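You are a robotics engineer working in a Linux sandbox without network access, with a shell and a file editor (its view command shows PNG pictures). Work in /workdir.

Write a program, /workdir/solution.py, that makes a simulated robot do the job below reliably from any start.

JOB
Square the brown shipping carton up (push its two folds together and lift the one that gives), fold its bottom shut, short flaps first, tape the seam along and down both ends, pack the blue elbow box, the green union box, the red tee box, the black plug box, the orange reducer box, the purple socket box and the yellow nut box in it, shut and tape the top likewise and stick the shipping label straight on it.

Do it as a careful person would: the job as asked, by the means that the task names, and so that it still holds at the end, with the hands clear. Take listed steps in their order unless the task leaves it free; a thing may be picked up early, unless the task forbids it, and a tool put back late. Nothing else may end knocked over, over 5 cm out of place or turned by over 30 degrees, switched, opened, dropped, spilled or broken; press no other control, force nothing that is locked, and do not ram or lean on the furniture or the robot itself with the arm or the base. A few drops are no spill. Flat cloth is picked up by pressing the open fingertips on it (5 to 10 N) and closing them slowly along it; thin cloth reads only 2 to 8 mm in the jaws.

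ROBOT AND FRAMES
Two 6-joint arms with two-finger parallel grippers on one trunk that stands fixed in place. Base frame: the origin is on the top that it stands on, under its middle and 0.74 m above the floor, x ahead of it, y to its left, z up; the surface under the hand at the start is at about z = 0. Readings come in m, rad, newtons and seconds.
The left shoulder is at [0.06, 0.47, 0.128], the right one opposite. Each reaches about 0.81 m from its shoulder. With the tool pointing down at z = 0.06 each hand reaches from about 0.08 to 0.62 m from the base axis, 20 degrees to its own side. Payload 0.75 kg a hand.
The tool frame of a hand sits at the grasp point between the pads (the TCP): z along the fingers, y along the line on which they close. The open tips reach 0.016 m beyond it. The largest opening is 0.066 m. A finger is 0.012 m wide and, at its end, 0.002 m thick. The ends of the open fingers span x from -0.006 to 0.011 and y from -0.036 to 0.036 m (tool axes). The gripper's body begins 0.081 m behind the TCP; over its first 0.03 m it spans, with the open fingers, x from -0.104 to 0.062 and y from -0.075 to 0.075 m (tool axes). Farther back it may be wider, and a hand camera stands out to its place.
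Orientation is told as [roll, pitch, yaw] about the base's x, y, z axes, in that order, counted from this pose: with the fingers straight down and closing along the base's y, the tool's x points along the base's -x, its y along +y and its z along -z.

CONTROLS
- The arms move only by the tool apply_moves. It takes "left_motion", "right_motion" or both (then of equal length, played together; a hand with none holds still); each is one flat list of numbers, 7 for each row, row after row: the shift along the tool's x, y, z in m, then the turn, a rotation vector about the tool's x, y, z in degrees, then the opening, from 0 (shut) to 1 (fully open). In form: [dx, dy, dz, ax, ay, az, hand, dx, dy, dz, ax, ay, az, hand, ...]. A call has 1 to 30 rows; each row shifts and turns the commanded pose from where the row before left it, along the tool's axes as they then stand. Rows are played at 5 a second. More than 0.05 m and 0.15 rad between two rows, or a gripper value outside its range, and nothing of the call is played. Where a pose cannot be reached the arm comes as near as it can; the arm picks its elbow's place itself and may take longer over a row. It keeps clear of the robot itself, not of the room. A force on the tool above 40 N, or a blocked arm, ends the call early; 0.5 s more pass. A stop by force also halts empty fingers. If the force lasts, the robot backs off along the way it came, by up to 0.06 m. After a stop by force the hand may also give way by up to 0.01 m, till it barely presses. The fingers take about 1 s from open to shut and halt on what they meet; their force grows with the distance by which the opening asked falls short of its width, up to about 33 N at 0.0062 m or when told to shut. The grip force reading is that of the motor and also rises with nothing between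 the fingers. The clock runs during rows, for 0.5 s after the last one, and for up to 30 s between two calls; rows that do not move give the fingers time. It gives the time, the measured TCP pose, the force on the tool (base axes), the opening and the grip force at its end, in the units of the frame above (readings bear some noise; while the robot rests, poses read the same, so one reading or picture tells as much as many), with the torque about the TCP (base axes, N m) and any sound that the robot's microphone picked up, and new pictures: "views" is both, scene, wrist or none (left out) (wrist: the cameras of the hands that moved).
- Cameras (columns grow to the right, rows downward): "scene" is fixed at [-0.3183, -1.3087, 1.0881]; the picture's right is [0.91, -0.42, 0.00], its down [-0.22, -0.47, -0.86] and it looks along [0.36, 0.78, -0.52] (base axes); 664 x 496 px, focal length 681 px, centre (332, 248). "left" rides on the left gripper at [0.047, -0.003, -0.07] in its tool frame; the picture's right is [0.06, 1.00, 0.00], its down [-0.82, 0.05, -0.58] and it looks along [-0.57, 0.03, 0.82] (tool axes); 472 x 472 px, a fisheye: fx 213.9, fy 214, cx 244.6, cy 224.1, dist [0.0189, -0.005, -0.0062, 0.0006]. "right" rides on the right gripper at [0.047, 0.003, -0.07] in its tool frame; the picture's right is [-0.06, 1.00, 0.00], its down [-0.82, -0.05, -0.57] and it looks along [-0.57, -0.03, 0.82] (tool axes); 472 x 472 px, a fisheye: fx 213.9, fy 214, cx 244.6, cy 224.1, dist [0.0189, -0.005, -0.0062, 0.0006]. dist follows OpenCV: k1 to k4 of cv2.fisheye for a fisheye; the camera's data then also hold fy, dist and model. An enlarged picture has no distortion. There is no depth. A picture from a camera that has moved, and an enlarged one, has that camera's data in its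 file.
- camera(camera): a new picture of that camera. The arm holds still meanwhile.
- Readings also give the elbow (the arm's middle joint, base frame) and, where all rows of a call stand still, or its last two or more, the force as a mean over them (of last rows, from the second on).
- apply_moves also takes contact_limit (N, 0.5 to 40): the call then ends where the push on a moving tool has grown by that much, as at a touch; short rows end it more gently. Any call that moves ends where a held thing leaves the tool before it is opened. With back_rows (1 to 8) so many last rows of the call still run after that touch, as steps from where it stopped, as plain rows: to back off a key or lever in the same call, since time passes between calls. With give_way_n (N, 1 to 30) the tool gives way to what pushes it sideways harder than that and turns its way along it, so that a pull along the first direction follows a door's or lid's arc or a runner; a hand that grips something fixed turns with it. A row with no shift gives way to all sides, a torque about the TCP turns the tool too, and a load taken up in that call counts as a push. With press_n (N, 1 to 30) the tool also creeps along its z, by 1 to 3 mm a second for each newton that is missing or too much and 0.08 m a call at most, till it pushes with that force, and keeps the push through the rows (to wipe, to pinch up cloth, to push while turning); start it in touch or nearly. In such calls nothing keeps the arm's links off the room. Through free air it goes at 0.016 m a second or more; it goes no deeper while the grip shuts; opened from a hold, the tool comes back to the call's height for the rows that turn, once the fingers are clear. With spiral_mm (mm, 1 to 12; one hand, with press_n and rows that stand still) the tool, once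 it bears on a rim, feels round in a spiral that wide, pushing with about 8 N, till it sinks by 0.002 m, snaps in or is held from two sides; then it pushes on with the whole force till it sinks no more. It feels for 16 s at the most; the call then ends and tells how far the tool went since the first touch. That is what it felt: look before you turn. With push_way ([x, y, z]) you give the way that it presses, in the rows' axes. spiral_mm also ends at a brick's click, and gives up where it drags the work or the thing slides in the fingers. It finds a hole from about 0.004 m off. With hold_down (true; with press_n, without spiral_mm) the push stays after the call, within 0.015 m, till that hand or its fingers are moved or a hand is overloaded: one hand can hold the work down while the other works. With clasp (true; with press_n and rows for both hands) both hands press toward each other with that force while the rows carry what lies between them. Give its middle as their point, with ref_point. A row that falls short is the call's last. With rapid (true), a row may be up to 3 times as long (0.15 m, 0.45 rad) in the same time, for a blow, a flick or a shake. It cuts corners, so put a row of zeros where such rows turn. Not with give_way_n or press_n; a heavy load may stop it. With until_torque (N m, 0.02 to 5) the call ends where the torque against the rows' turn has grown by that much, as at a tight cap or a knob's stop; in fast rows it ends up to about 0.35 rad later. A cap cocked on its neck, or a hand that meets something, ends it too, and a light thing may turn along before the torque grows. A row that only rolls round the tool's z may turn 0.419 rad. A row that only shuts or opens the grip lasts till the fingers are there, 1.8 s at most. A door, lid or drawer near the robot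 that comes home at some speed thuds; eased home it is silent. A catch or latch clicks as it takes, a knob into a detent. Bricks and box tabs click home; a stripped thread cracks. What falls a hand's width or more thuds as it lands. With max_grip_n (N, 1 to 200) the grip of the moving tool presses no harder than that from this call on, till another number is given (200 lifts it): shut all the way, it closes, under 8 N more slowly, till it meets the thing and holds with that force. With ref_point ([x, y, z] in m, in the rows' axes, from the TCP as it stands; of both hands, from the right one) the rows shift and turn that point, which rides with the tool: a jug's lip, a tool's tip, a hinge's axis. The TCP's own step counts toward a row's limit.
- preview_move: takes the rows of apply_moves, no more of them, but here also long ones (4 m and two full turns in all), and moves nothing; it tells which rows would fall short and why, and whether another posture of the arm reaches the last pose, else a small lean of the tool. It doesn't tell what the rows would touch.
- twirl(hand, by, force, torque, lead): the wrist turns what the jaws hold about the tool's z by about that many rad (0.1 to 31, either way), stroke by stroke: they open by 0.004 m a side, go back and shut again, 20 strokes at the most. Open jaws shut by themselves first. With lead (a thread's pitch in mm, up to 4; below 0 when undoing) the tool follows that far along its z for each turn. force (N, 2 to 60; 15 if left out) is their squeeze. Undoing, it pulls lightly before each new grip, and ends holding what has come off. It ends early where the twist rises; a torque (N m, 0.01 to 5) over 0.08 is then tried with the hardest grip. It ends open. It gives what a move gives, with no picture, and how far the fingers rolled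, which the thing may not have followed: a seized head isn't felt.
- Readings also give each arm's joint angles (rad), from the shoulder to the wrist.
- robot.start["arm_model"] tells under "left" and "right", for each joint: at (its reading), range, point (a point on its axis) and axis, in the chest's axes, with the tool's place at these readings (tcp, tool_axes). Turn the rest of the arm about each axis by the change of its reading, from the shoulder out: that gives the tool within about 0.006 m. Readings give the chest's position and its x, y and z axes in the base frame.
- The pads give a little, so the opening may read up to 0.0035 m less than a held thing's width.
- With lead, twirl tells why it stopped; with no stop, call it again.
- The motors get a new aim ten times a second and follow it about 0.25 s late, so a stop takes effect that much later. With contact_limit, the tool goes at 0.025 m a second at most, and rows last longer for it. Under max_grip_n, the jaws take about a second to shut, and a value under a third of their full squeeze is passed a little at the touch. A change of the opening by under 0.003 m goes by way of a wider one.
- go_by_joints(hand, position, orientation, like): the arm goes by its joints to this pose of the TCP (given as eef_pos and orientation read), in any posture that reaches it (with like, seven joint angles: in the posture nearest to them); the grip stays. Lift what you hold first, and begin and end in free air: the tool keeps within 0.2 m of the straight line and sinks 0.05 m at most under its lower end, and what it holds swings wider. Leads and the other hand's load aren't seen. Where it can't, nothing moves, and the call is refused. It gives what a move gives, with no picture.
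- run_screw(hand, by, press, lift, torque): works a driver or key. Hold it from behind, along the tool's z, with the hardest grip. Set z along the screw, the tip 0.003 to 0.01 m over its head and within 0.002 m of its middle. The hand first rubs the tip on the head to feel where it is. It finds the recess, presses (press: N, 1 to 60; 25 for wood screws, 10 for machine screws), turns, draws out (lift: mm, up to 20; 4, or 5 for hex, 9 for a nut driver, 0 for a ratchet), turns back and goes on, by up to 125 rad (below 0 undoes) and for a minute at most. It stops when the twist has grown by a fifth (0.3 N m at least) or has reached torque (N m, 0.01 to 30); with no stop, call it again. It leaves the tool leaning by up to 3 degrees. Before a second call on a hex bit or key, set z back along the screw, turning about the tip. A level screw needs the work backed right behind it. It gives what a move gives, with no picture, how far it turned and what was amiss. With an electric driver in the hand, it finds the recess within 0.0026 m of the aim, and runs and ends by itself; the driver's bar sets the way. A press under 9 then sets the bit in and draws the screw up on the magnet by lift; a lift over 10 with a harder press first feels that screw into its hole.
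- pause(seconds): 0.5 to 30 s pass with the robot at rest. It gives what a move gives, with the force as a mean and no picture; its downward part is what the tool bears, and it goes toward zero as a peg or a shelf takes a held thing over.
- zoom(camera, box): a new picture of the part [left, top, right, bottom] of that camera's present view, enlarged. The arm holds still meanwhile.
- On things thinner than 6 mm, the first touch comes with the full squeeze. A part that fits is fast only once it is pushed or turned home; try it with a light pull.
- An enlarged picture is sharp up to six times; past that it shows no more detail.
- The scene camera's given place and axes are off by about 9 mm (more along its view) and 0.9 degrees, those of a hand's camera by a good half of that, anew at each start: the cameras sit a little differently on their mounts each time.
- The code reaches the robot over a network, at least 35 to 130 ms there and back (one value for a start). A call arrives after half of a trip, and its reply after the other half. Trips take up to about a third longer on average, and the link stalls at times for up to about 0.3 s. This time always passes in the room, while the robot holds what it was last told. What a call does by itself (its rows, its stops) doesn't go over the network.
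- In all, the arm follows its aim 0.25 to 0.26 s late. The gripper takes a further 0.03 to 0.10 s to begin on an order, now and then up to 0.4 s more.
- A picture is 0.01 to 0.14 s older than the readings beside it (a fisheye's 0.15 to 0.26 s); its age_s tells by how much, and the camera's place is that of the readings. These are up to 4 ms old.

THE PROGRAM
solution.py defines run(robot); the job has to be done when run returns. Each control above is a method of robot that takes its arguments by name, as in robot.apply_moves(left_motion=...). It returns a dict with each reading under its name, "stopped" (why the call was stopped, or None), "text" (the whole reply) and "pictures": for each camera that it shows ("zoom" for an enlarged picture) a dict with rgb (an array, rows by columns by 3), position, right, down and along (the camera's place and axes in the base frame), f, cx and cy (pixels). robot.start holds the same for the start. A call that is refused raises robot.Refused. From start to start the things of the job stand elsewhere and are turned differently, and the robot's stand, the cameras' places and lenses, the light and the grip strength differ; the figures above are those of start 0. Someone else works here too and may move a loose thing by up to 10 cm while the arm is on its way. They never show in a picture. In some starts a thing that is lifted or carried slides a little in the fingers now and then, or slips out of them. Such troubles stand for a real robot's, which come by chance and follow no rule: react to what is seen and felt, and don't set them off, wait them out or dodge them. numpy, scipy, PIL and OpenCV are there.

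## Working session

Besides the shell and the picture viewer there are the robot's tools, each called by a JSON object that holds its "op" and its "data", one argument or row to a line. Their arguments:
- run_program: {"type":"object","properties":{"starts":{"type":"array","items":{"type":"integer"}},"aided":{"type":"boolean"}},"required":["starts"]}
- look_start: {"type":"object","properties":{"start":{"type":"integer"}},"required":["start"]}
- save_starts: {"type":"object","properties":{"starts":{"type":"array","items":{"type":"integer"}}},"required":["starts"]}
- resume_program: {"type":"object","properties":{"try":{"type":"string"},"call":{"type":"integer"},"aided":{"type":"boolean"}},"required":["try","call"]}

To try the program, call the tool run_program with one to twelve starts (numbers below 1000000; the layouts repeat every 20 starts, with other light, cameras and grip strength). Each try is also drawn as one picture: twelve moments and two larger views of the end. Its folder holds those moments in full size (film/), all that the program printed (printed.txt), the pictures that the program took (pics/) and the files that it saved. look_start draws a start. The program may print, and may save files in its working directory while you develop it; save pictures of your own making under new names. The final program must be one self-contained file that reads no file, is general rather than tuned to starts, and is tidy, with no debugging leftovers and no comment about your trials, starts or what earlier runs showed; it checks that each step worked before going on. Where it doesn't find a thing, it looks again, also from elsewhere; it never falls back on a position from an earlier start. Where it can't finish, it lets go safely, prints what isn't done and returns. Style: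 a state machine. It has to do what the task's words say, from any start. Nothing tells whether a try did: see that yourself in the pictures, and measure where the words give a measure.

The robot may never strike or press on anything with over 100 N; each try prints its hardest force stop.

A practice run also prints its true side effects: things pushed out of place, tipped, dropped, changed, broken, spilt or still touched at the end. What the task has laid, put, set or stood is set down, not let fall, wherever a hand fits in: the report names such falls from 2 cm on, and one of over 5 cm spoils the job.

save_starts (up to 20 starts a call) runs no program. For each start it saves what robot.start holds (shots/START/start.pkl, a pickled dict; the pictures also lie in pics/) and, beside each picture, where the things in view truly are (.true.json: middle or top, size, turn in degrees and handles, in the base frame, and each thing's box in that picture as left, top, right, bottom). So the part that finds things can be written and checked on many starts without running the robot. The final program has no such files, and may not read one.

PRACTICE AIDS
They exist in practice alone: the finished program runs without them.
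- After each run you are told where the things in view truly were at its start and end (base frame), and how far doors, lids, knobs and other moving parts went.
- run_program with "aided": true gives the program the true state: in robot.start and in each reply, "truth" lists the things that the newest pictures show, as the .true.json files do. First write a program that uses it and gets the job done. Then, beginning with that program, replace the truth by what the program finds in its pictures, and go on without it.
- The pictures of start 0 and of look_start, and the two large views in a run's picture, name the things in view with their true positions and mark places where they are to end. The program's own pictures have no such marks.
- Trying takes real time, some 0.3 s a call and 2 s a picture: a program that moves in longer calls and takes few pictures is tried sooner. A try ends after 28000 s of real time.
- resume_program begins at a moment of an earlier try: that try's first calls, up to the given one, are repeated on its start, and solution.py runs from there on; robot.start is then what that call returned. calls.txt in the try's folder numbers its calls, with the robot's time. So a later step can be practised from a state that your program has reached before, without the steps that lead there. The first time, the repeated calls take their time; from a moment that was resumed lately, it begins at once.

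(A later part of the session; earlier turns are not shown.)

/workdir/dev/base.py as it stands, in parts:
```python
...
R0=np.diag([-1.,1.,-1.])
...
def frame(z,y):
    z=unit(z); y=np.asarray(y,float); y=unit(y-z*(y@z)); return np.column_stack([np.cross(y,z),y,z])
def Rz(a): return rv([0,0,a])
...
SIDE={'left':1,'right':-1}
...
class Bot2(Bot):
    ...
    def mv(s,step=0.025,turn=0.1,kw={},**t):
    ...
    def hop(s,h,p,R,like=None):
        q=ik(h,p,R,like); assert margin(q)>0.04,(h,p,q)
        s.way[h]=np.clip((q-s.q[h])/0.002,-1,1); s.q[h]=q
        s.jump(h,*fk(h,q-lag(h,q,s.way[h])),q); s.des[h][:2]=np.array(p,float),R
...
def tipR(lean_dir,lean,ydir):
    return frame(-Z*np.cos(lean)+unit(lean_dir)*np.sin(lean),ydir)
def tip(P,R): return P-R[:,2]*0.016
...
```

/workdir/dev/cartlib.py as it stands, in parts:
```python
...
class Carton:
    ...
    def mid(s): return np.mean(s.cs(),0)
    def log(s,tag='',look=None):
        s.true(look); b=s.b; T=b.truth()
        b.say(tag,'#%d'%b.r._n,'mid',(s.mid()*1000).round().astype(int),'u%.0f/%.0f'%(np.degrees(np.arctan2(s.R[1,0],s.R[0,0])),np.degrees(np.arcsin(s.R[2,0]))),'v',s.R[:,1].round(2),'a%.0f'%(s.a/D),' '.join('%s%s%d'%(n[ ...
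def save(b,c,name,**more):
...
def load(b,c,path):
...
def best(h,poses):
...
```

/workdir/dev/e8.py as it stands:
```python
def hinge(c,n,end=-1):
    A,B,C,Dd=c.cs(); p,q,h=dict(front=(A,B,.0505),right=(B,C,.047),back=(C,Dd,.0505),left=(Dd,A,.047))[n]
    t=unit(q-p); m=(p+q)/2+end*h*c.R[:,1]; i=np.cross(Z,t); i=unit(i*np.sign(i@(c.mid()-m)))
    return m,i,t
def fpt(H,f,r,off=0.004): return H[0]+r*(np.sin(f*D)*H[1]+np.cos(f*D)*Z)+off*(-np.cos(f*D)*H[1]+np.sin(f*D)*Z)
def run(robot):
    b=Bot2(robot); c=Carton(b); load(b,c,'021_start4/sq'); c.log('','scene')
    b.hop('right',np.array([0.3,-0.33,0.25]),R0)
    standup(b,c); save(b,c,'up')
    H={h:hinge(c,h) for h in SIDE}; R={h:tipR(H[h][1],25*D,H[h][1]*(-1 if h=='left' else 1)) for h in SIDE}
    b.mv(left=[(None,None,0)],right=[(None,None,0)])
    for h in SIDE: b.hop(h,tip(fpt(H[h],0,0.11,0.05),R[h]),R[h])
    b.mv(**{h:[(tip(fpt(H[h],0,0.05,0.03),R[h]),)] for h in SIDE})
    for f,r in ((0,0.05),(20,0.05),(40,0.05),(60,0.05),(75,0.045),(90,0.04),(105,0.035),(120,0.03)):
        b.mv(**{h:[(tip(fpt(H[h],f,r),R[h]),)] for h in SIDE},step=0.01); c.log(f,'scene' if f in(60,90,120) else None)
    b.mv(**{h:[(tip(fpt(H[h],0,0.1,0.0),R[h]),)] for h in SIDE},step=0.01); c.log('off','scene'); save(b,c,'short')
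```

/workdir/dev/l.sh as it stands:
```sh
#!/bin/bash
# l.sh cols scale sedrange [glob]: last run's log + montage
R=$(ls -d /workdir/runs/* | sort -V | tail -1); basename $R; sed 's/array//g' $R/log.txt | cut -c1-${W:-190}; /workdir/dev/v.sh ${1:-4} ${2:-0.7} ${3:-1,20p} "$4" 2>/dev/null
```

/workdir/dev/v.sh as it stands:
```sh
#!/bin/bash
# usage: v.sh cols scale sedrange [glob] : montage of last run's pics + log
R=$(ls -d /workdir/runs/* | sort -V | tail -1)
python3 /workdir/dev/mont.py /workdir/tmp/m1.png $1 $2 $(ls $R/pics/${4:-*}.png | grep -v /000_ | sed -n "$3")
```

View /workdir/tmp/m1.png

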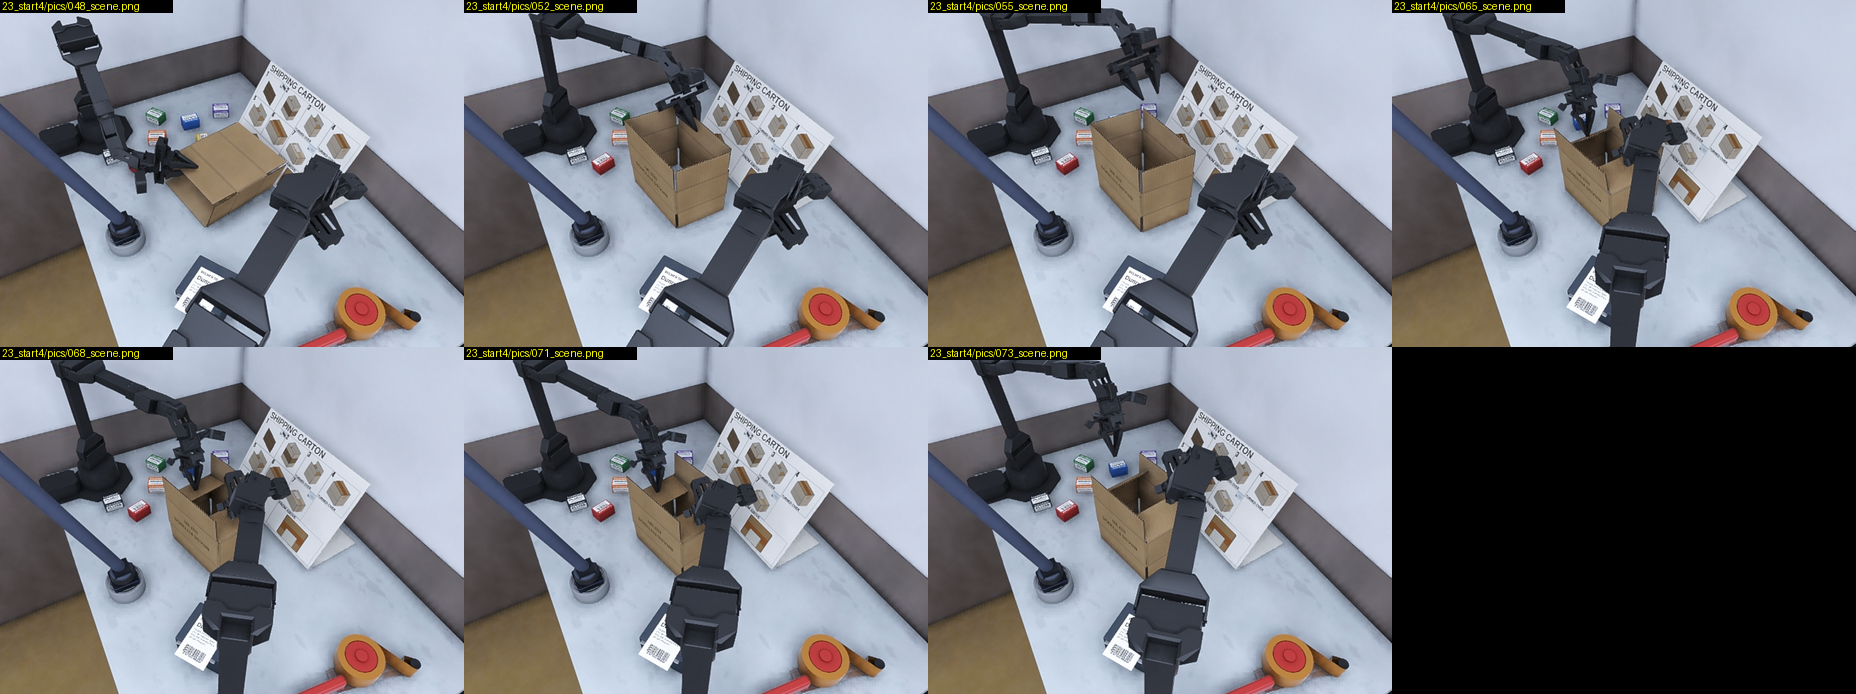

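```bash
cd /workdir
python3 - <<'E'
s=open('/workdir/dev/e8.py').read()
open('/workdir/dev/cartlib.py','a').write(s[:s.index('def run')]+'''def yawto(b,c,name,az,to,h='left'):
    H=hinge(c,name); c0=c.mid()*[1,1,0]; d=(az*D-np.arctan2(c.R[1,0],c.R[0,0])+np.pi)%(2*np.pi)-np.pi
    P=fpt(H,c.flap.get(name+' bottom',0)*0,0.052,0); R=frame(-Z,H[1]); path=[]
    for t in np.linspace(0,1,8): Q=Rz(d*t); path.append((c0+(np.array(to)-c0)*t+Q@(P-c0),Q@R))
    m,F,q=best(h,path); path=[(p,R@F) for p,R in path]
    b.mv(**{h:[(None,None,0.6)]}); b.hop(h,P+0.07*Z,path[0][1],q)
    b.mv(**{h:[path[0],(None,None,0),(None,None,0)]+[(p+0.006*Z,R) for p,R in path]+[path[-1],(None,None,0.6),(None,None,0.6),(path[-1][0]+0.07*Z,)]}); c.log('yawed','scene')
''')
E
cat > dev/e9.py <<'E'
def run(robot):
    b=Bot2(robot); c=Carton(b); load(b,c,'023_start4/short'); c.log('','scene')
    b.hop('right',np.array([0.3,-0.25,0.3]),R0)
    yawto(b,c,'back',0,[0.28,0.0,0]); save(b,c,'yaw')
    H={'left':hinge(c,'back'),'right':hinge(c,'front')}; R={h:tipR(H[h][1],40*D,H[h][1]*(-1 if h=='left' else 1)) for h in SIDE}
    b.mv(left=[(None,None,0)],right=[(None,None,0)])
    for h in SIDE: b.hop(h,tip(fpt(H[h],0,0.11,0.05),R[h]),R[h])
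    b.mv(**{h:[(tip(fpt(H[h],0,0.05,0.03),R[h]),)] for h in SIDE})
    for f in (0,10,20,30,45,60,75,90):
        b.mv(**{h:[(tip(fpt(H[h],f,0.05,0.002),R[h]),)] for h in SIDE},step=0.01); c.log(f,'scene' if f in(30,60,90) else None)
    save(b,c,'long')
    b.mv(**{h:[(tip(fpt(H[h],0,0.1,0.0),R[h]),)] for h in SIDE},step=0.01); c.log('off','scene')
E
cat dev/base.py dev/cartlib.py dev/e9.py > solution.py
```

```text
(no output)
```

{"op": "resume_program", "data": {
  "try": "023_start4",
  "call": 59,
  "aided": true
}}

```text
start 4: the program crashed; ended at 103 s after 3 calls; force stops 0; side effects: none; picture: runs/024_start4/film.png
truly, at the start (base frame, m): brown shipping carton middle [0.308, 0.052, 0.002], turned -83.0 degrees; blue elbow box middle [0.357, 0.365, 0.018], turned 173.0 degrees; brown shipping carton inside top [0.263, 0.047, 0.079], turned -83.0 degrees; green union box middle [0.259, 0.45, 0.018], turned -59.0 degrees; red tee box middle [0.125, 0.249, 0.018], turned -162.0 degrees; black plug box middle [0.062, 0.328, 0.018], turned -2.0 degrees; orange reducer box middle [0.221, 0.338, 0.018], turned -26.0 degrees; purple socket box middle [0.484, 0.371, 0.018], turned -23.0 degrees; yellow nut box middle [0.349, 0.243, 0.018], turned 74.0 degrees; shipping label middle [0.102, -0.268, 0.075], turned -58.0 degrees; red tape gun middle [0.375, -0.471, 0.029], turned -7.0 degrees; label feeder middle [0.124, -0.254, 0.038], turned -58.0 degrees; brown shipping carton right wall middle [0.329, -0.132, 0.004], turned to 2.0 degrees (shut 90.0, open 0.0); brown shipping carton right top flap middle [0.413, -0.122, 0.004], turned to -0.0 degrees (shut 90.0, open 0.0); brown shipping carton right bottom flap middle [0.245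, -0.141, 0.004], turned to -0.0 degrees (shut 90.0, open 0.0); brown shipping carton back wall middle [0.325, -0.097, 0.011], turned to 178.0 degrees (shut 90.0, open 0.0)
truly, at the end (base frame, m): brown shipping carton middle [0.342, 0.065, 0.002], turned -86.0 degrees; blue elbow box middle [0.357, 0.365, 0.018], turned 173.0 degrees; brown shipping carton inside top [0.297, 0.062, 0.079], turned -86.0 degrees; green union box middle [0.259, 0.45, 0.018], turned -59.0 degrees; red tee box middle [0.125, 0.249, 0.018], turned -162.0 degrees; black plug box middle [0.062, 0.328, 0.018], turned -2.0 degrees; orange reducer box middle [0.221, 0.338, 0.018], turned -26.0 degrees; purple socket box middle [0.484, 0.371, 0.018], turned -23.0 degrees; yellow nut box middle [0.349, 0.243, 0.018], turned 74.0 degrees; shipping label middle [0.102, -0.268, 0.075], turned -58.0 degrees; brown shipping carton back bottom flap middle [0.258, -0.02, 0.132], turned to 1.6 degrees (shut 90.0, open 0.0); brown shipping carton left bottom flap middle [0.253, 0.131, 0.068], turned to 0.9 degrees (shut 90.0, open 0.0); brown shipping carton back wall middle [0.347, -0.014, 0.133], turned to 121.9 degrees (shut 90.0, open 0.0); brown shipping carton left wall middle [0.337, 0.137, 0.068], turned to 58.1 degrees (shut 90.0, open 0.0); brown shipping carton left top flap middle [0.422, 0.142, 0.068], turned to 0.0 degrees (shut 90.0, open 0.0); brown shipping carton back top flap middle [0.436, -0.008, 0.133], turned to 0.0 degrees (shut 90.0, open 0.0)
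truly, parts that move: brown shipping carton right wall turns from 90 (shut) to 0 (open) degrees: 2 at the start, 2 to 74.9 on the way, 58.1 at the end; brown shipping carton right top flap turns from 90 (shut) to 0 (open) degrees: -0 at the start, -0 to -0 on the way, -0 at the end; brown shipping carton right bottom flap turns from 90 (shut) to 0 (open) degrees: -0 at the start, -1 to 0.9 on the way, -1 at the end; brown shipping carton back wall turns from 90 (shut) to 0 (open) degrees: 178 at the start, 105.1 to 178 on the way, 121.9 at the end; brown shipping carton left wall turns from 90 (shut) to 0 (open) degrees: 74.9 at the start, 45.8 to 74.9 on the way, 58.1 at the end; brown shipping carton left bottom flap turns from 90 (shut) to 0 (open) degrees: 0 at the start, 0 to 0.9 on the way, 0.9 at the end; brown shipping carton left top flap turns from 90 (shut) to 0 (open) degrees: 0 at the start, 0 to 0 on the way, 0 at the end; brown shipping carton back bottom flap turns from 90 (shut) to 0 (open) degrees: 0 at the start, 0 to 1.9 on the way, 1.6 at the end
Traceback (most recent call last):
  File "solution.py", line 277, in run
    yawto(b,c,'back',0,[0.28,0.0,0]); save(b,c,'yaw')
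    ~~~~~^^^^^^^^^^^^^^^^^^^^^^^^^^^
  File "solution.py", line 272, in yawto
    b.mv(**{h:[(None,None,0.6)]}); b.hop(h,P+0.07*Z,path[0][1],q)
                                   ~~~~~^^^^^^^^^^^^^^^^^^^^^^^^^
  File "solution.py", line 154, in hop
    q=ik(h,p,R,like); assert margin(q)>0.04,(h,p,q)
                             ^^^^^^^^^^^^^^
AssertionError: ('left', array([ 0.2968, -0.0172,  0.2529]), None)
```

```bash
cd /workdir; dev/l.sh 3 0.7 2,20p
```

```text
024_start4
 #2 mid [345  25  67] u-86/0 v [ 1.    0.06 -0.  ] a58 bB1 | l[0 0 0] F[ 0 -1 -8] r[1 0 0] F[-1  1 -8] 
```

View /workdir/tmp/m1.png

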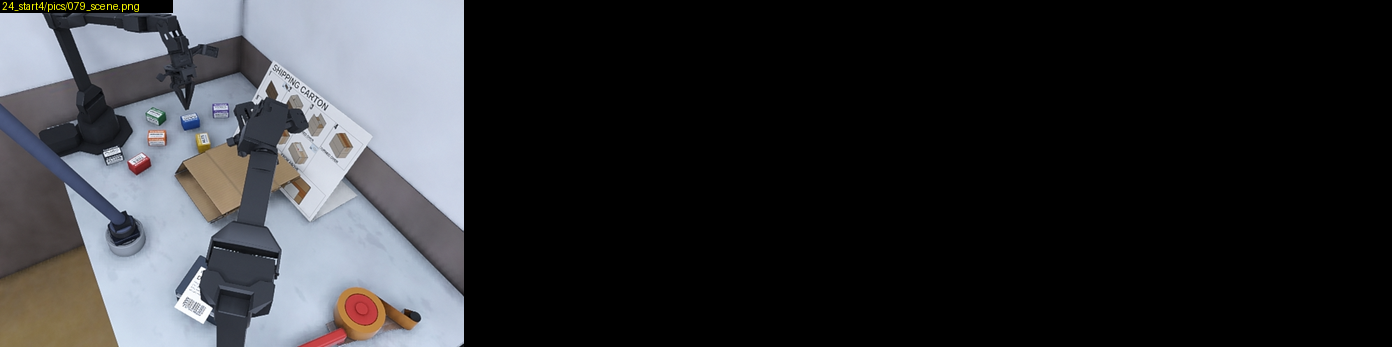

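```bash
cd /workdir; ls; ls dev; ls runs | tail -30
```

```text
dev
pics
runs
shots
solution.py
start0
tmp
a1.py
a2.py
a3.py
base.py
cartlib.py
e1.py
e2.py
e3.py
e4.py
e5.py
e6.py
e7.py
e8.py
e9.py
gunlib.py
l.sh
mont.py
v.sh
002_start2
003_start2
004_start4
005_start12
005_start14
005_start7
006_start4
007_start4
008_start4
009_start4
010_start4
011_start6
012_start6
013_start6
014_start6
015_start6
016_start6
017_start6
018_start4
019_start4
020_start4
021_start4
022_start4
023_start4
024_start4
```

```bash
cd /workdir; cat dev/base.py; cat dev/cartlib.py
```

```text
import numpy as np, cv2, pickle, json
from scipy.spatial.transform import Rotation as Rot
np.set_printoptions(precision=4,suppress=True,linewidth=200)
R0=np.diag([-1.,1.,-1.])
def rpy2R(o): return Rot.from_euler('xyz',o).as_matrix()@R0
def R2rpy(R): return Rot.from_matrix(R@R0.T).as_euler('xyz')
def rv(v): return Rot.from_rotvec(np.asarray(v,float)).as_matrix()
def rlog(R): return Rot.from_matrix(R).as_rotvec()
def unit(v): v=np.asarray(v,float); return v/np.linalg.norm(v)
def frame(z,y):
    z=unit(z); y=np.asarray(y,float); y=unit(y-z*(y@z)); return np.column_stack([np.cross(y,z),y,z])
def Rz(a): return rv([0,0,a])
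def Ry(a): return rv([0,a,0])
def Rx(a): return rv([a,0,0])
D=np.pi/180
class Bot:
    def __init__(s,robot):
        s.r=robot; s.last=robot.start
        s.cmd={h:[*s.pose(h),min(1,robot.start[h+'_width']/0.066)] for h in('left','right')}
    def pose(s,h): return np.array(s.last[h+'_eef_pos']),rpy2R(s.last[h+'_orientation'])
    def rows(s,h,way):
        p,R,g=s.cmd[h]; out=[]
        for q,Q,gg in way:
            out.append([*(R.T@(q-p)),*np.degrees(rlog(R.T@Q)),gg]); p,R=q,Q
        return out
    def line(s,a,b,n):
        w=rlog(a[1].T@b[1])
        return [(a[0]+(b[0]-a[0])*k/n,a[1]@rv(w*k/n),b[2]) for k in range(1,n+1)]
    def play(s,ways,**kw):
        n=len(next(iter(ways.values())))
        for i in range(0,n,30):
            a={h+'_motion':[float(x) for r in s.rows(h,w[i:i+30]) for x in r] for h,w in ways.items()}
            s.last=s.r.apply_moves(views='none',**a,**kw)
            for h,w in ways.items(): s.cmd[h]=list(w[i:i+30][-1])
            if s.last['stopped']:
                print('STOP',s.last['stopped']); 
                for h in ways: s.cmd[h][:2]=s.pose(h)
                break
        return s.last
    def go(s,step=0.03,turn=0.12,kw={},**t):
        T={}
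        for h,v in t.items():
            c=s.cmd[h]; v=list(v)+[None]*(3-len(v))
            T[h]=[c[0] if v[0] is None else np.asarray(v[0],float),c[1] if v[1] is None else v[1],c[2] if v[2] is None else v[2]]
        n=max(max(int(np.ceil(np.linalg.norm(T[h][0]-s.cmd[h][0])/step)),int(np.ceil(np.linalg.norm(rlog(s.cmd[h][1].T@T[h][1]))/turn)),1) for h in T)
        return s.play({h:s.line(s.cmd[h],T[h],n) for h in T},**kw)
    def show(s,h,tag=''):
        p,R=s.pose(h); c=s.cmd[h]
        print(tag,h,'t',s.last['time_s'],'p',p,'err mm',((p-c[0])*1000).round(1),'rot',np.degrees(rlog(R@c[1].T)).round(1),'F',s.last[h+'_contact_force'],'w',s.last[h+'_width'],'gf',s.last[h+'_grasp_force'],'q',s.last[h+'_joint angles'])
    def truth(s,rep=None):
        rep=rep or s.last
        t=rep.get('truth') or []
        if isinstance(t,dict): t=t.get('things',t)
        return {x['name']:x for x in t}
def project(c,P):
    P=np.atleast_2d(P)-c['position']; x=P@c['right']; y=P@c['down']; z=P@c['along']
    if c.get('model')=='fisheye':
        r=np.hypot(x,y)+1e-12; t=np.arctan2(r,z); k=c['dist']; td=t*(1+k[0]*t**2+k[1]*t**4+k[2]*t**6+k[3]*t**8)
        return np.column_stack([c['cx']+c['f']*td*x/r,c['cy']+c['fy']*td*y/r])
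    return np.column_stack([c['cx']+c['f']*x/z,c['cy']+c['f']*y/z])
def zoom_at(b,camname,cam,P,half):
    u=project(cam,P)[0]; H,W=cam['rgb'].shape[:2]
    d=np.linalg.norm(np.asarray(P)-cam['position']); r=cam['f']*half/d; rw=r*W/H
    box=[max(0,u[0]-rw),max(0,u[1]-r),min(W,u[0]+rw),min(H,u[1]+r)]
    return b.r.zoom(camera=camname,box=[int(round(x)) for x in box])['pictures']['zoom']
UP,FORE,HAND=np.hypot(0.0596,0.3),0.3,0.1997
BEND=np.arctan2(0.0596,0.3)
SIDE={'left':1,'right':-1}
LO=np.array([-3.054,-1.815,0.035,-3.054,-1.832,-3.054]); HI=np.array([3.054,1.2217,3.106,3.054,2.199,3.054])
def shoulder(h): return np.array([0.06,0.47*SIDE[h],0.128])
def q_read(h,q7):
    q=np.array(q7,float)[[0,1,3,4,5,6]]
    if h=='left': q[[0,3,5]]*=-1
    return q
def q_write(h,q):
    q=np.array(q,float)
    if h=='left': q[[0,3,5]]*=-1
    return [q[0],q[1],0.0,q[2],q[3],q[4],q[5]]
def fk(h,q,full=False):
    S=shoulder(h); R1=Rz(q[0]); R2=R1@Ry(q[1]); E=S+R2@np.array([0.0596,0,0.3]); R3=R2@Ry(q[2]); W=E+R3[:,2]*FORE
    R4=R3@Rz(q[3]); R5=R4@Ry(q[4]); R=R5@Rz(q[5]); p=W+R[:,2]*HAND
    if full: return p,R,[S,S,E,W,W,W],[R1[:,2],R2[:,1],R3[:,1],R4[:,2],R5[:,1],R[:,2]]
    return p,R
def ik(h,p,R,near=None):
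    W=np.asarray(p)-R[:,2]*HAND-shoulder(h); r=np.hypot(W[0],W[1]); d=np.hypot(r,W[2])
    if d>UP+FORE-0.002 or d<0.05: return None
    q0=np.arctan2(W[1],W[0]); e=np.arccos((d*d-UP*UP-FORE*FORE)/(2*UP*FORE))
    q1=np.arctan2(r,W[2])-np.arctan2(FORE*np.sin(e),UP+FORE*np.cos(e))-BEND; q2=e+BEND
    M=(Rz(q0)@Ry(q1+q2)).T@R
    a=np.arctan2(M[1,2],M[0,2]); b=np.arccos(np.clip(M[2,2],-1,1)); c=np.arctan2(M[2,1],-M[2,0])
    wrap=lambda x:(x+np.pi)%(2*np.pi)-np.pi
    S=[np.array([q0,q1,q2,a,b,c]),np.array([q0,q1,q2,wrap(a+np.pi),-b,wrap(c+np.pi)])]
    if near is None: return S[0]
    return min(S,key=lambda q:np.abs(q-near).sum())
def margin(q): return -1 if q is None else min((q-LO).min(),(HI-q).min())
def _check(s,ways):
    for h,w in ways.items():
        q=q_read(h,s.last[h+'_joint angles'])
        for k,(p,R,g) in enumerate(w):
            n=ik(h,p,R,q)
            if margin(n)<0.01 or np.abs(n-q).max()>1.2: print('IK PROBLEM',h,k,p,n,q); raise RuntimeError('ik')
            q=n
_play=Bot.play
def _p(s,ways,**kw): _check(s,ways); return _play(s,ways,**kw)
Bot.play=_p
def _jump(s,h,p,R,like=None):
    q=ik(h,p,R,like); assert margin(q)>0,(h,p,q)
    s.last=s.r.go_by_joints(hand=h,position=[float(x) for x in p],orientation=[float(x) for x in R2rpy(R)],like=[float(x) for x in q_write(h,q)])
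    s.cmd[h][:2]=np.array(p,float),R
    if s.last['stopped']: print('STOP',s.last['stopped'])
Bot.jump=_jump
def _state(s,tag='',cam='scene',short=True):
    r=s.r.camera(camera=cam); T=s.truth(r)
    c=T.get('brown shipping carton')
    print(tag,'t=%.1f'%s.last['time_s'],c and (c['centre'],c['yaw'],c['tilt']),T.get('brown shipping carton inside',{}).get('top'),{n[22:].replace(' flap','').replace('bottom','B').replace('top','T').replace('wall','W'):t['now'] for n,t in T.items() if 'now' in t})
    return T
Bot.state=_state
Z=np.array([0,0,1.])
def torques(h,q):
    p,R,pts,ax=fk(h,q,True); S,E,W=pts[0],pts[2],pts[3]
    ms=[(0.8,(S+E)/2,1),(0.7,(E+W)/2,2),(0.9,W+R@np.array([-0.01,0,0.08]),5)]
    return np.array([sum(np.cross(c-pts[j],[0,0,-9.81*m])@ax[j] for m,c,l in ms if l>=j) for j in range(6)])
def lag(h,q,way):
    t=torques(h,q)
    pos=np.array([-4,-4.3+t[1],-6.5+0.83*t[2],-5,-5.5+6*t[4],-4.5]); neg=np.array([4,11.1+4.7*t[1],1.2+3.8*t[2],5,5.8+6*t[4],4.2])
    return (pos*(1+way)+neg*(1-way))/2000
class Bot2(Bot):
    def __init__(s,robot):
        Bot.__init__(s,robot); s.des={h:list(s.cmd[h]) for h in SIDE}
        s.q={h:ik(h,*s.pose(h),q_read(h,s.last[h+'_joint angles'])) for h in SIDE}; s.way={h:np.zeros(6) for h in SIDE}
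        s.log=open('log.txt','w'); s.sc=robot.start['pictures'].get('scene')
    def say(s,*a): print(*a,file=s.log,flush=True)
    def mv(s,step=0.025,turn=0.1,kw={},**t):
        N=max(len(w) for w in t.values()); out={h:[] for h in t}
        for i in range(N):
            T={}
            for h,w in t.items():
                c=s.des[h]; v=list(w[i]) if i<len(w) else []; v+=[None]*(3-len(v))
                T[h]=[c[0] if v[0] is None else np.asarray(v[0],float),c[1] if v[1] is None else v[1],c[2] if v[2] is None else v[2]]
            n=max(max(int(np.ceil(np.linalg.norm(T[h][0]-s.des[h][0])/step-1e-6)),int(np.ceil(np.linalg.norm(rlog(s.des[h][1].T@T[h][1]))/turn-1e-6)),1) for h in T)
            for h in T:
                for p,R,g in s.line(s.des[h],T[h],n):
                    q=ik(h,p,R,s.q[h])
                    if margin(q)<0.04: raise RuntimeError(f'ik {h} {p} {q}')
                    s.way[h]=np.clip(s.way[h]+(q-s.q[h])/0.002,-1,1); s.q[h]=q
                    out[h].append((*fk(h,q-lag(h,q,s.way[h])),g))
                s.des[h]=T[h]
        r=s.play(out,**kw)
        if r['stopped']:
            for h in t:
                s.des[h][:2]=s.pose(h); s.q[h]=ik(h,*s.pose(h),s.q[h]); s.way[h][:]=0
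        return r
    def hop(s,h,p,R,like=None):
        q=ik(h,p,R,like); assert margin(q)>0.04,(h,p,q)
        s.way[h]=np.clip((q-s.q[h])/0.002,-1,1); s.q[h]=q
        s.jump(h,*fk(h,q-lag(h,q,s.way[h])),q); s.des[h][:2]=np.array(p,float),R
    def err(s,h): return s.pose(h)[0]-s.des[h][0]
    def sh(s,tag=''):
        s.say(tag,' | '.join('%s e%s F%s w%.1f'%(h[0],(s.err(h)*1000).round(),np.round(s.last[h+'_contact_force']),s.last[h+'_width']*1000) for h in SIDE))
    def st(s,tag='',cam='scene'):
        r=s.r.camera(camera=cam); T=s.truth(r); c=T.get('brown shipping carton')
        s.say(tag,'#%s'%s.r._n,c and (c['centre'],c['yaw'],c['tilt']),' '.join('%s=%d'%(n[22:].replace(' flap','').replace('bottom','B').replace('top','T').replace('wall','W').replace(' ',''),t['now']) for n,t in sorted(T.items()) if 'now' in t))
        s.T=T; return T
    def zm(s,P,half): return zoom_at(s,'scene',s.sc,P,half)
def tipR(lean_dir,lean,ydir):
    return frame(-Z*np.cos(lean)+unit(lean_dir)*np.sin(lean),ydir)
def tip(P,R): return P-R[:,2]*0.016
def _brief(s,tag=''):
    T=s.truth(); c=T.get('brown shipping carton')
    s.say(tag,'t%.1f'%s.last['time_s'],' '.join('%s e%s F%s'%(h[0],(s.err(h)*1000).round().astype(int),np.round(s.last[h+'_contact_force']).astype(int)) for h in SIDE),c and (c['centre'],c['yaw'],c['tilt']),[t['now'] for n,t in sorted(T.items()) if n.endswith('wall')][-1:])
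Bot2.br=_brief
import os,copy
from scipy.optimize import least_squares
PRE='brown shipping carton'
def corners(a):
    d=np.array([np.cos(a),0,np.sin(a)]); A=np.array([-0.11,0,0.002]); B=-A*[1,0,-1]
    return A,B,B+0.15*d,A+0.15*d
def cmodel(a):
    A,B,C,Dd=corners(a); v=np.array([0,1.,0]); M={}
    for n,(p,q,h) in dict(front=(A,B,.0505),right=(B,C,.047),back=(C,Dd,.0505),left=(Dd,A,.047)).items():
        t=unit(q-p); out=np.array([t[2],0,-t[0]]); m=(p+q)/2+0.002*out
        M[f' {n} top flap','pivot']=m+h*v; M[f' {n} bottom flap','pivot']=m-h*v; M[f' {n} wall','centre']=m
    M['','centre']=np.zeros(3); M[' inside','top']=np.array([0,-0.044,0.077])
    M[' right wall','pivot']=B; M[' left wall','pivot']=Dd; M[' back wall','pivot']=C
    return M
class Carton:
    def __init__(s,b): s.b=b; s.R=None; s.a=2*D; s.flap={}
    def true(s,look=None):
        T=s.b.truth(s.b.r.camera(camera=look)) if look else s.b.truth()
        for n,t in T.items():
            if n.endswith('wall'): s.a=(180-t['now'] if 'back' in n else t['now'])*D
            if n.endswith('flap'): s.flap[n[22:-5]]=t['now']
        M=cmodel(s.a); L=[(m,np.array(T[PRE+n][k])) for (n,k),m in M.items() if PRE+n in T]
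        if s.R is None: s.R=Rz(T[PRE]['yaw']*D); s.p=np.array(T[PRE]['centre'])
        if len(L)<2: return s
        X,Y=np.array([l[0] for l in L]),np.array([l[1] for l in L])
        def res(w):
            R=rv(w[:3])@s.R; e=[*((X@R.T+w[3:]-Y).ravel()/0.0007),*w[:3]]
            if PRE in T: c=T[PRE]; e+=[(np.degrees(np.arccos(np.clip(R[2,2],-1,1)))-c['tilt'])/0.5*(c['tilt']>3),np.hypot(R[0,0],R[1,0])*np.sin(np.arctan2(R[1,0],R[0,0])-c['yaw']*D)/0.006]
            return e
        r=least_squares(res,np.r_[0,0,0,s.p]); s.R=rv(r.x[:3])@s.R; s.p=r.x[3:]; s.fit=(len(L),round(float(np.abs(r.fun).max()),1)); return s
    def w(s,P): return s.p+s.R@P
    def cs(s): return [s.w(c) for c in corners(s.a)]
    def mid(s): return np.mean(s.cs(),0)
    def log(s,tag='',look=None):
        s.true(look); b=s.b; T=b.truth()
        b.say(tag,'#%d'%b.r._n,'mid',(s.mid()*1000).round().astype(int),'u%.0f/%.0f'%(np.degrees(np.arctan2(s.R[1,0],s.R[0,0])),np.degrees(np.arcsin(s.R[2,0]))),'v',s.R[:,1].round(2),'a%.0f'%(s.a/D),' '.join('%s%s%d'%(n[22],n.split()[4][0].upper(),t['now']) for n,t in sorted(T.items()) if n.endswith('flap') and abs(t['now'])>1.5),'|',' '.join('%s%s F%s'%(h[0],(b.err(h)*1000).round().astype(int),np.round(b.last[h+'_contact_force']).astype(int)) for h in SIDE),b.last['stopped'] or '')
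def save(b,c,name,**more):
    n=b.r._n+getattr(b,'base',0); more['n']=n-1; pickle.dump((b.cmd,b.des,b.q,b.way,b.sc,{k:v for k,v in c.__dict__.items() if k!='b'},more),open(name+'.pkl','wb')); b.say('SAVED',name,n-1)
def load(b,c,path):
    b.cmd,b.des,b.q,b.way,b.sc,d,more=pickle.load(open('/workdir/runs/'+path+'.pkl','rb')); c.__dict__.update(d); b.base=more.get('n',29); return more
FLIP=np.diag([-1.,-1,1])
def best(h,poses):
    out=[]
    for F in (np.eye(3),FLIP):
        for w in (0,1):
            q=ik(h,poses[0][0],poses[0][1]@F)
            if q is None: continue
            if w: q=ik(h,poses[0][0],poses[0][1]@F,q+[0,0,0,np.pi*(1 if q[3]<0 else -1),-2*q[4],np.pi*(1 if q[5]<0 else -1)])
            q0=q; m=9
            for p,R in poses:
                n=ik(h,p,R@F,q)
                if n is None or np.abs(n-q).max()>1.5: m=-9; break
                q=n; m=min(m,margin(q),abs(q[4])+0.1)
            out.append((m,F,q0))
    return max(out,key=lambda t:t[0])
def aim(az,pitch): return np.array([np.cos(az*D)*np.cos(pitch*D),np.sin(az*D)*np.cos(pitch*D),-np.sin(pitch*D)])
def square(b,c):
    c.true('scene'); u=c.R[:,0]*[1,1,0]; A,B,C,_=[p*[1,1,0] for p in c.cs()]
    RL,RR=tipR(u,35*D,-u),tipR(-u,35*D,-u)
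    b.mv(left=[(None,None,0)],right=[(None,None,0)])
    b.hop('left',tip(A-0.015*u+0.08*Z,RL),RL); b.hop('right',tip(C+0.025*u+0.08*Z,RR),RR)
    b.mv(left=[(tip(A-0.012*u+0.02*Z,RL),),(tip(A-0.012*u-0.002*Z,RL),)],right=[(tip(C+0.03*u+0.02*Z,RR),),(tip(C+0.03*u-0.005*Z,RR),)])
    z0=b.err('right')[2]-0.005
    for hz in (0.007,0.009,0.005):
        b.mv(right=[(tip(C+0.03*u+0.025*Z,RR),),(tip(C+0.03*u+(z0+hz)*Z,RR),)])
        for d,z in ((-0.005,0),(-0.015,0.0),(-0.02,0.015),(-0.026,0.025),(-0.032,0.035),(-0.04,0.045)):
            b.mv(right=[(tip(C+d*u+(z0+hz+z)*Z,RR),)],step=0.005)
            if c.true().a>8*D: break
        if c.a>8*D: break
        b.mv(right=[(tip(C-0.01*u+(z0+hz)*Z,RR),),(tip(C+0.03*u+(z0+hz)*Z,RR),)],step=0.01)
    c.log('pop'); B=c.cs()[1]*[1,1,0]
    arc=lambda a,r=0.14:(tip(B+r*(np.cos(a*D)*u+np.sin(a*D)*Z),RR),)
    b.mv(right=[arc(a) for a in (30,45,60,75,80)],step=0.01); c.log('up')
    return u,B,RL,RR,arc
def standup(b,c):
    u,v=c.R[:,0],c.R[:,1]; A,B,C,Dd=c.cs(); G=Dd+0.085*u-0.095*v+0.002*Z
    z=unit(unit(u+v)*np.cos(8*D)-Z*np.sin(8*D)); R=frame(z,Z); Rf=frame(unit(u+v),Z)
    E=(A+C)/2*[1,1,0]+0.127*v; g=G-E; E1=np.array([0.2,0.02,0.0])
    path=[(G-0.07*z,R),(G,R)]
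    for k in range(1,10):
        t=k/9; Q=rv(-u*t*np.pi/2); Rk=R@rv(rlog(R.T@Rf)*min(1,t*3))
        path.append((E+(E1-E)*t+0.02*Z+Q@g,Q@Rk))
    m,F,q=best('left',path); b.say('margin',m,F[0,0],q); path=[(p,R@F) for p,R in path]
    b.mv(left=[(None,None,0.8)])
    b.hop('left',path[0][0]+0.06*Z,path[0][1],q); b.mv(left=path[:2])
    b.mv(left=[(None,None,0),(None,None,0)]); c.log('pinch','scene')
    b.mv(left=path[2:5]); c.log('third')
    b.mv(left=path[5:]); c.log('hang','scene')
    p,R=path[-1]; b.mv(left=[(p-0.022*Z,)],step=0.01); c.log('down')
    b.mv(left=[(None,None,0.7),(None,None,0.7),(p-0.07*R[:,2]+0.03*Z,)]); c.log('stands','scene')
def hinge(c,n,end=-1):
    A,B,C,Dd=c.cs(); p,q,h=dict(front=(A,B,.0505),right=(B,C,.047),back=(C,Dd,.0505),left=(Dd,A,.047))[n]
    t=unit(q-p); m=(p+q)/2+end*h*c.R[:,1]; i=np.cross(Z,t); i=unit(i*np.sign(i@(c.mid()-m)))
    return m,i,t
def fpt(H,f,r,off=0.004): return H[0]+r*(np.sin(f*D)*H[1]+np.cos(f*D)*Z)+off*(-np.cos(f*D)*H[1]+np.sin(f*D)*Z)
def yawto(b,c,name,az,to,h='left'):
    H=hinge(c,name); c0=c.mid()*[1,1,0]; d=(az*D-np.arctan2(c.R[1,0],c.R[0,0])+np.pi)%(2*np.pi)-np.pi
    P=fpt(H,c.flap.get(name+' bottom',0)*0,0.052,0); R=frame(-Z,H[1]); path=[]
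    for t in np.linspace(0,1,8): Q=Rz(d*t); path.append((c0+(np.array(to)-c0)*t+Q@(P-c0),Q@R))
    m,F,q=best(h,path); path=[(p,R@F) for p,R in path]
    b.mv(**{h:[(None,None,0.6)]}); b.hop(h,P+0.07*Z,path[0][1],q)
    b.mv(**{h:[path[0],(None,None,0),(None,None,0)]+[(p+0.006*Z,R) for p,R in path]+[path[-1],(None,None,0.6),(None,None,0.6),(path[-1][0]+0.07*Z,)]}); c.log('yawed','scene')
```

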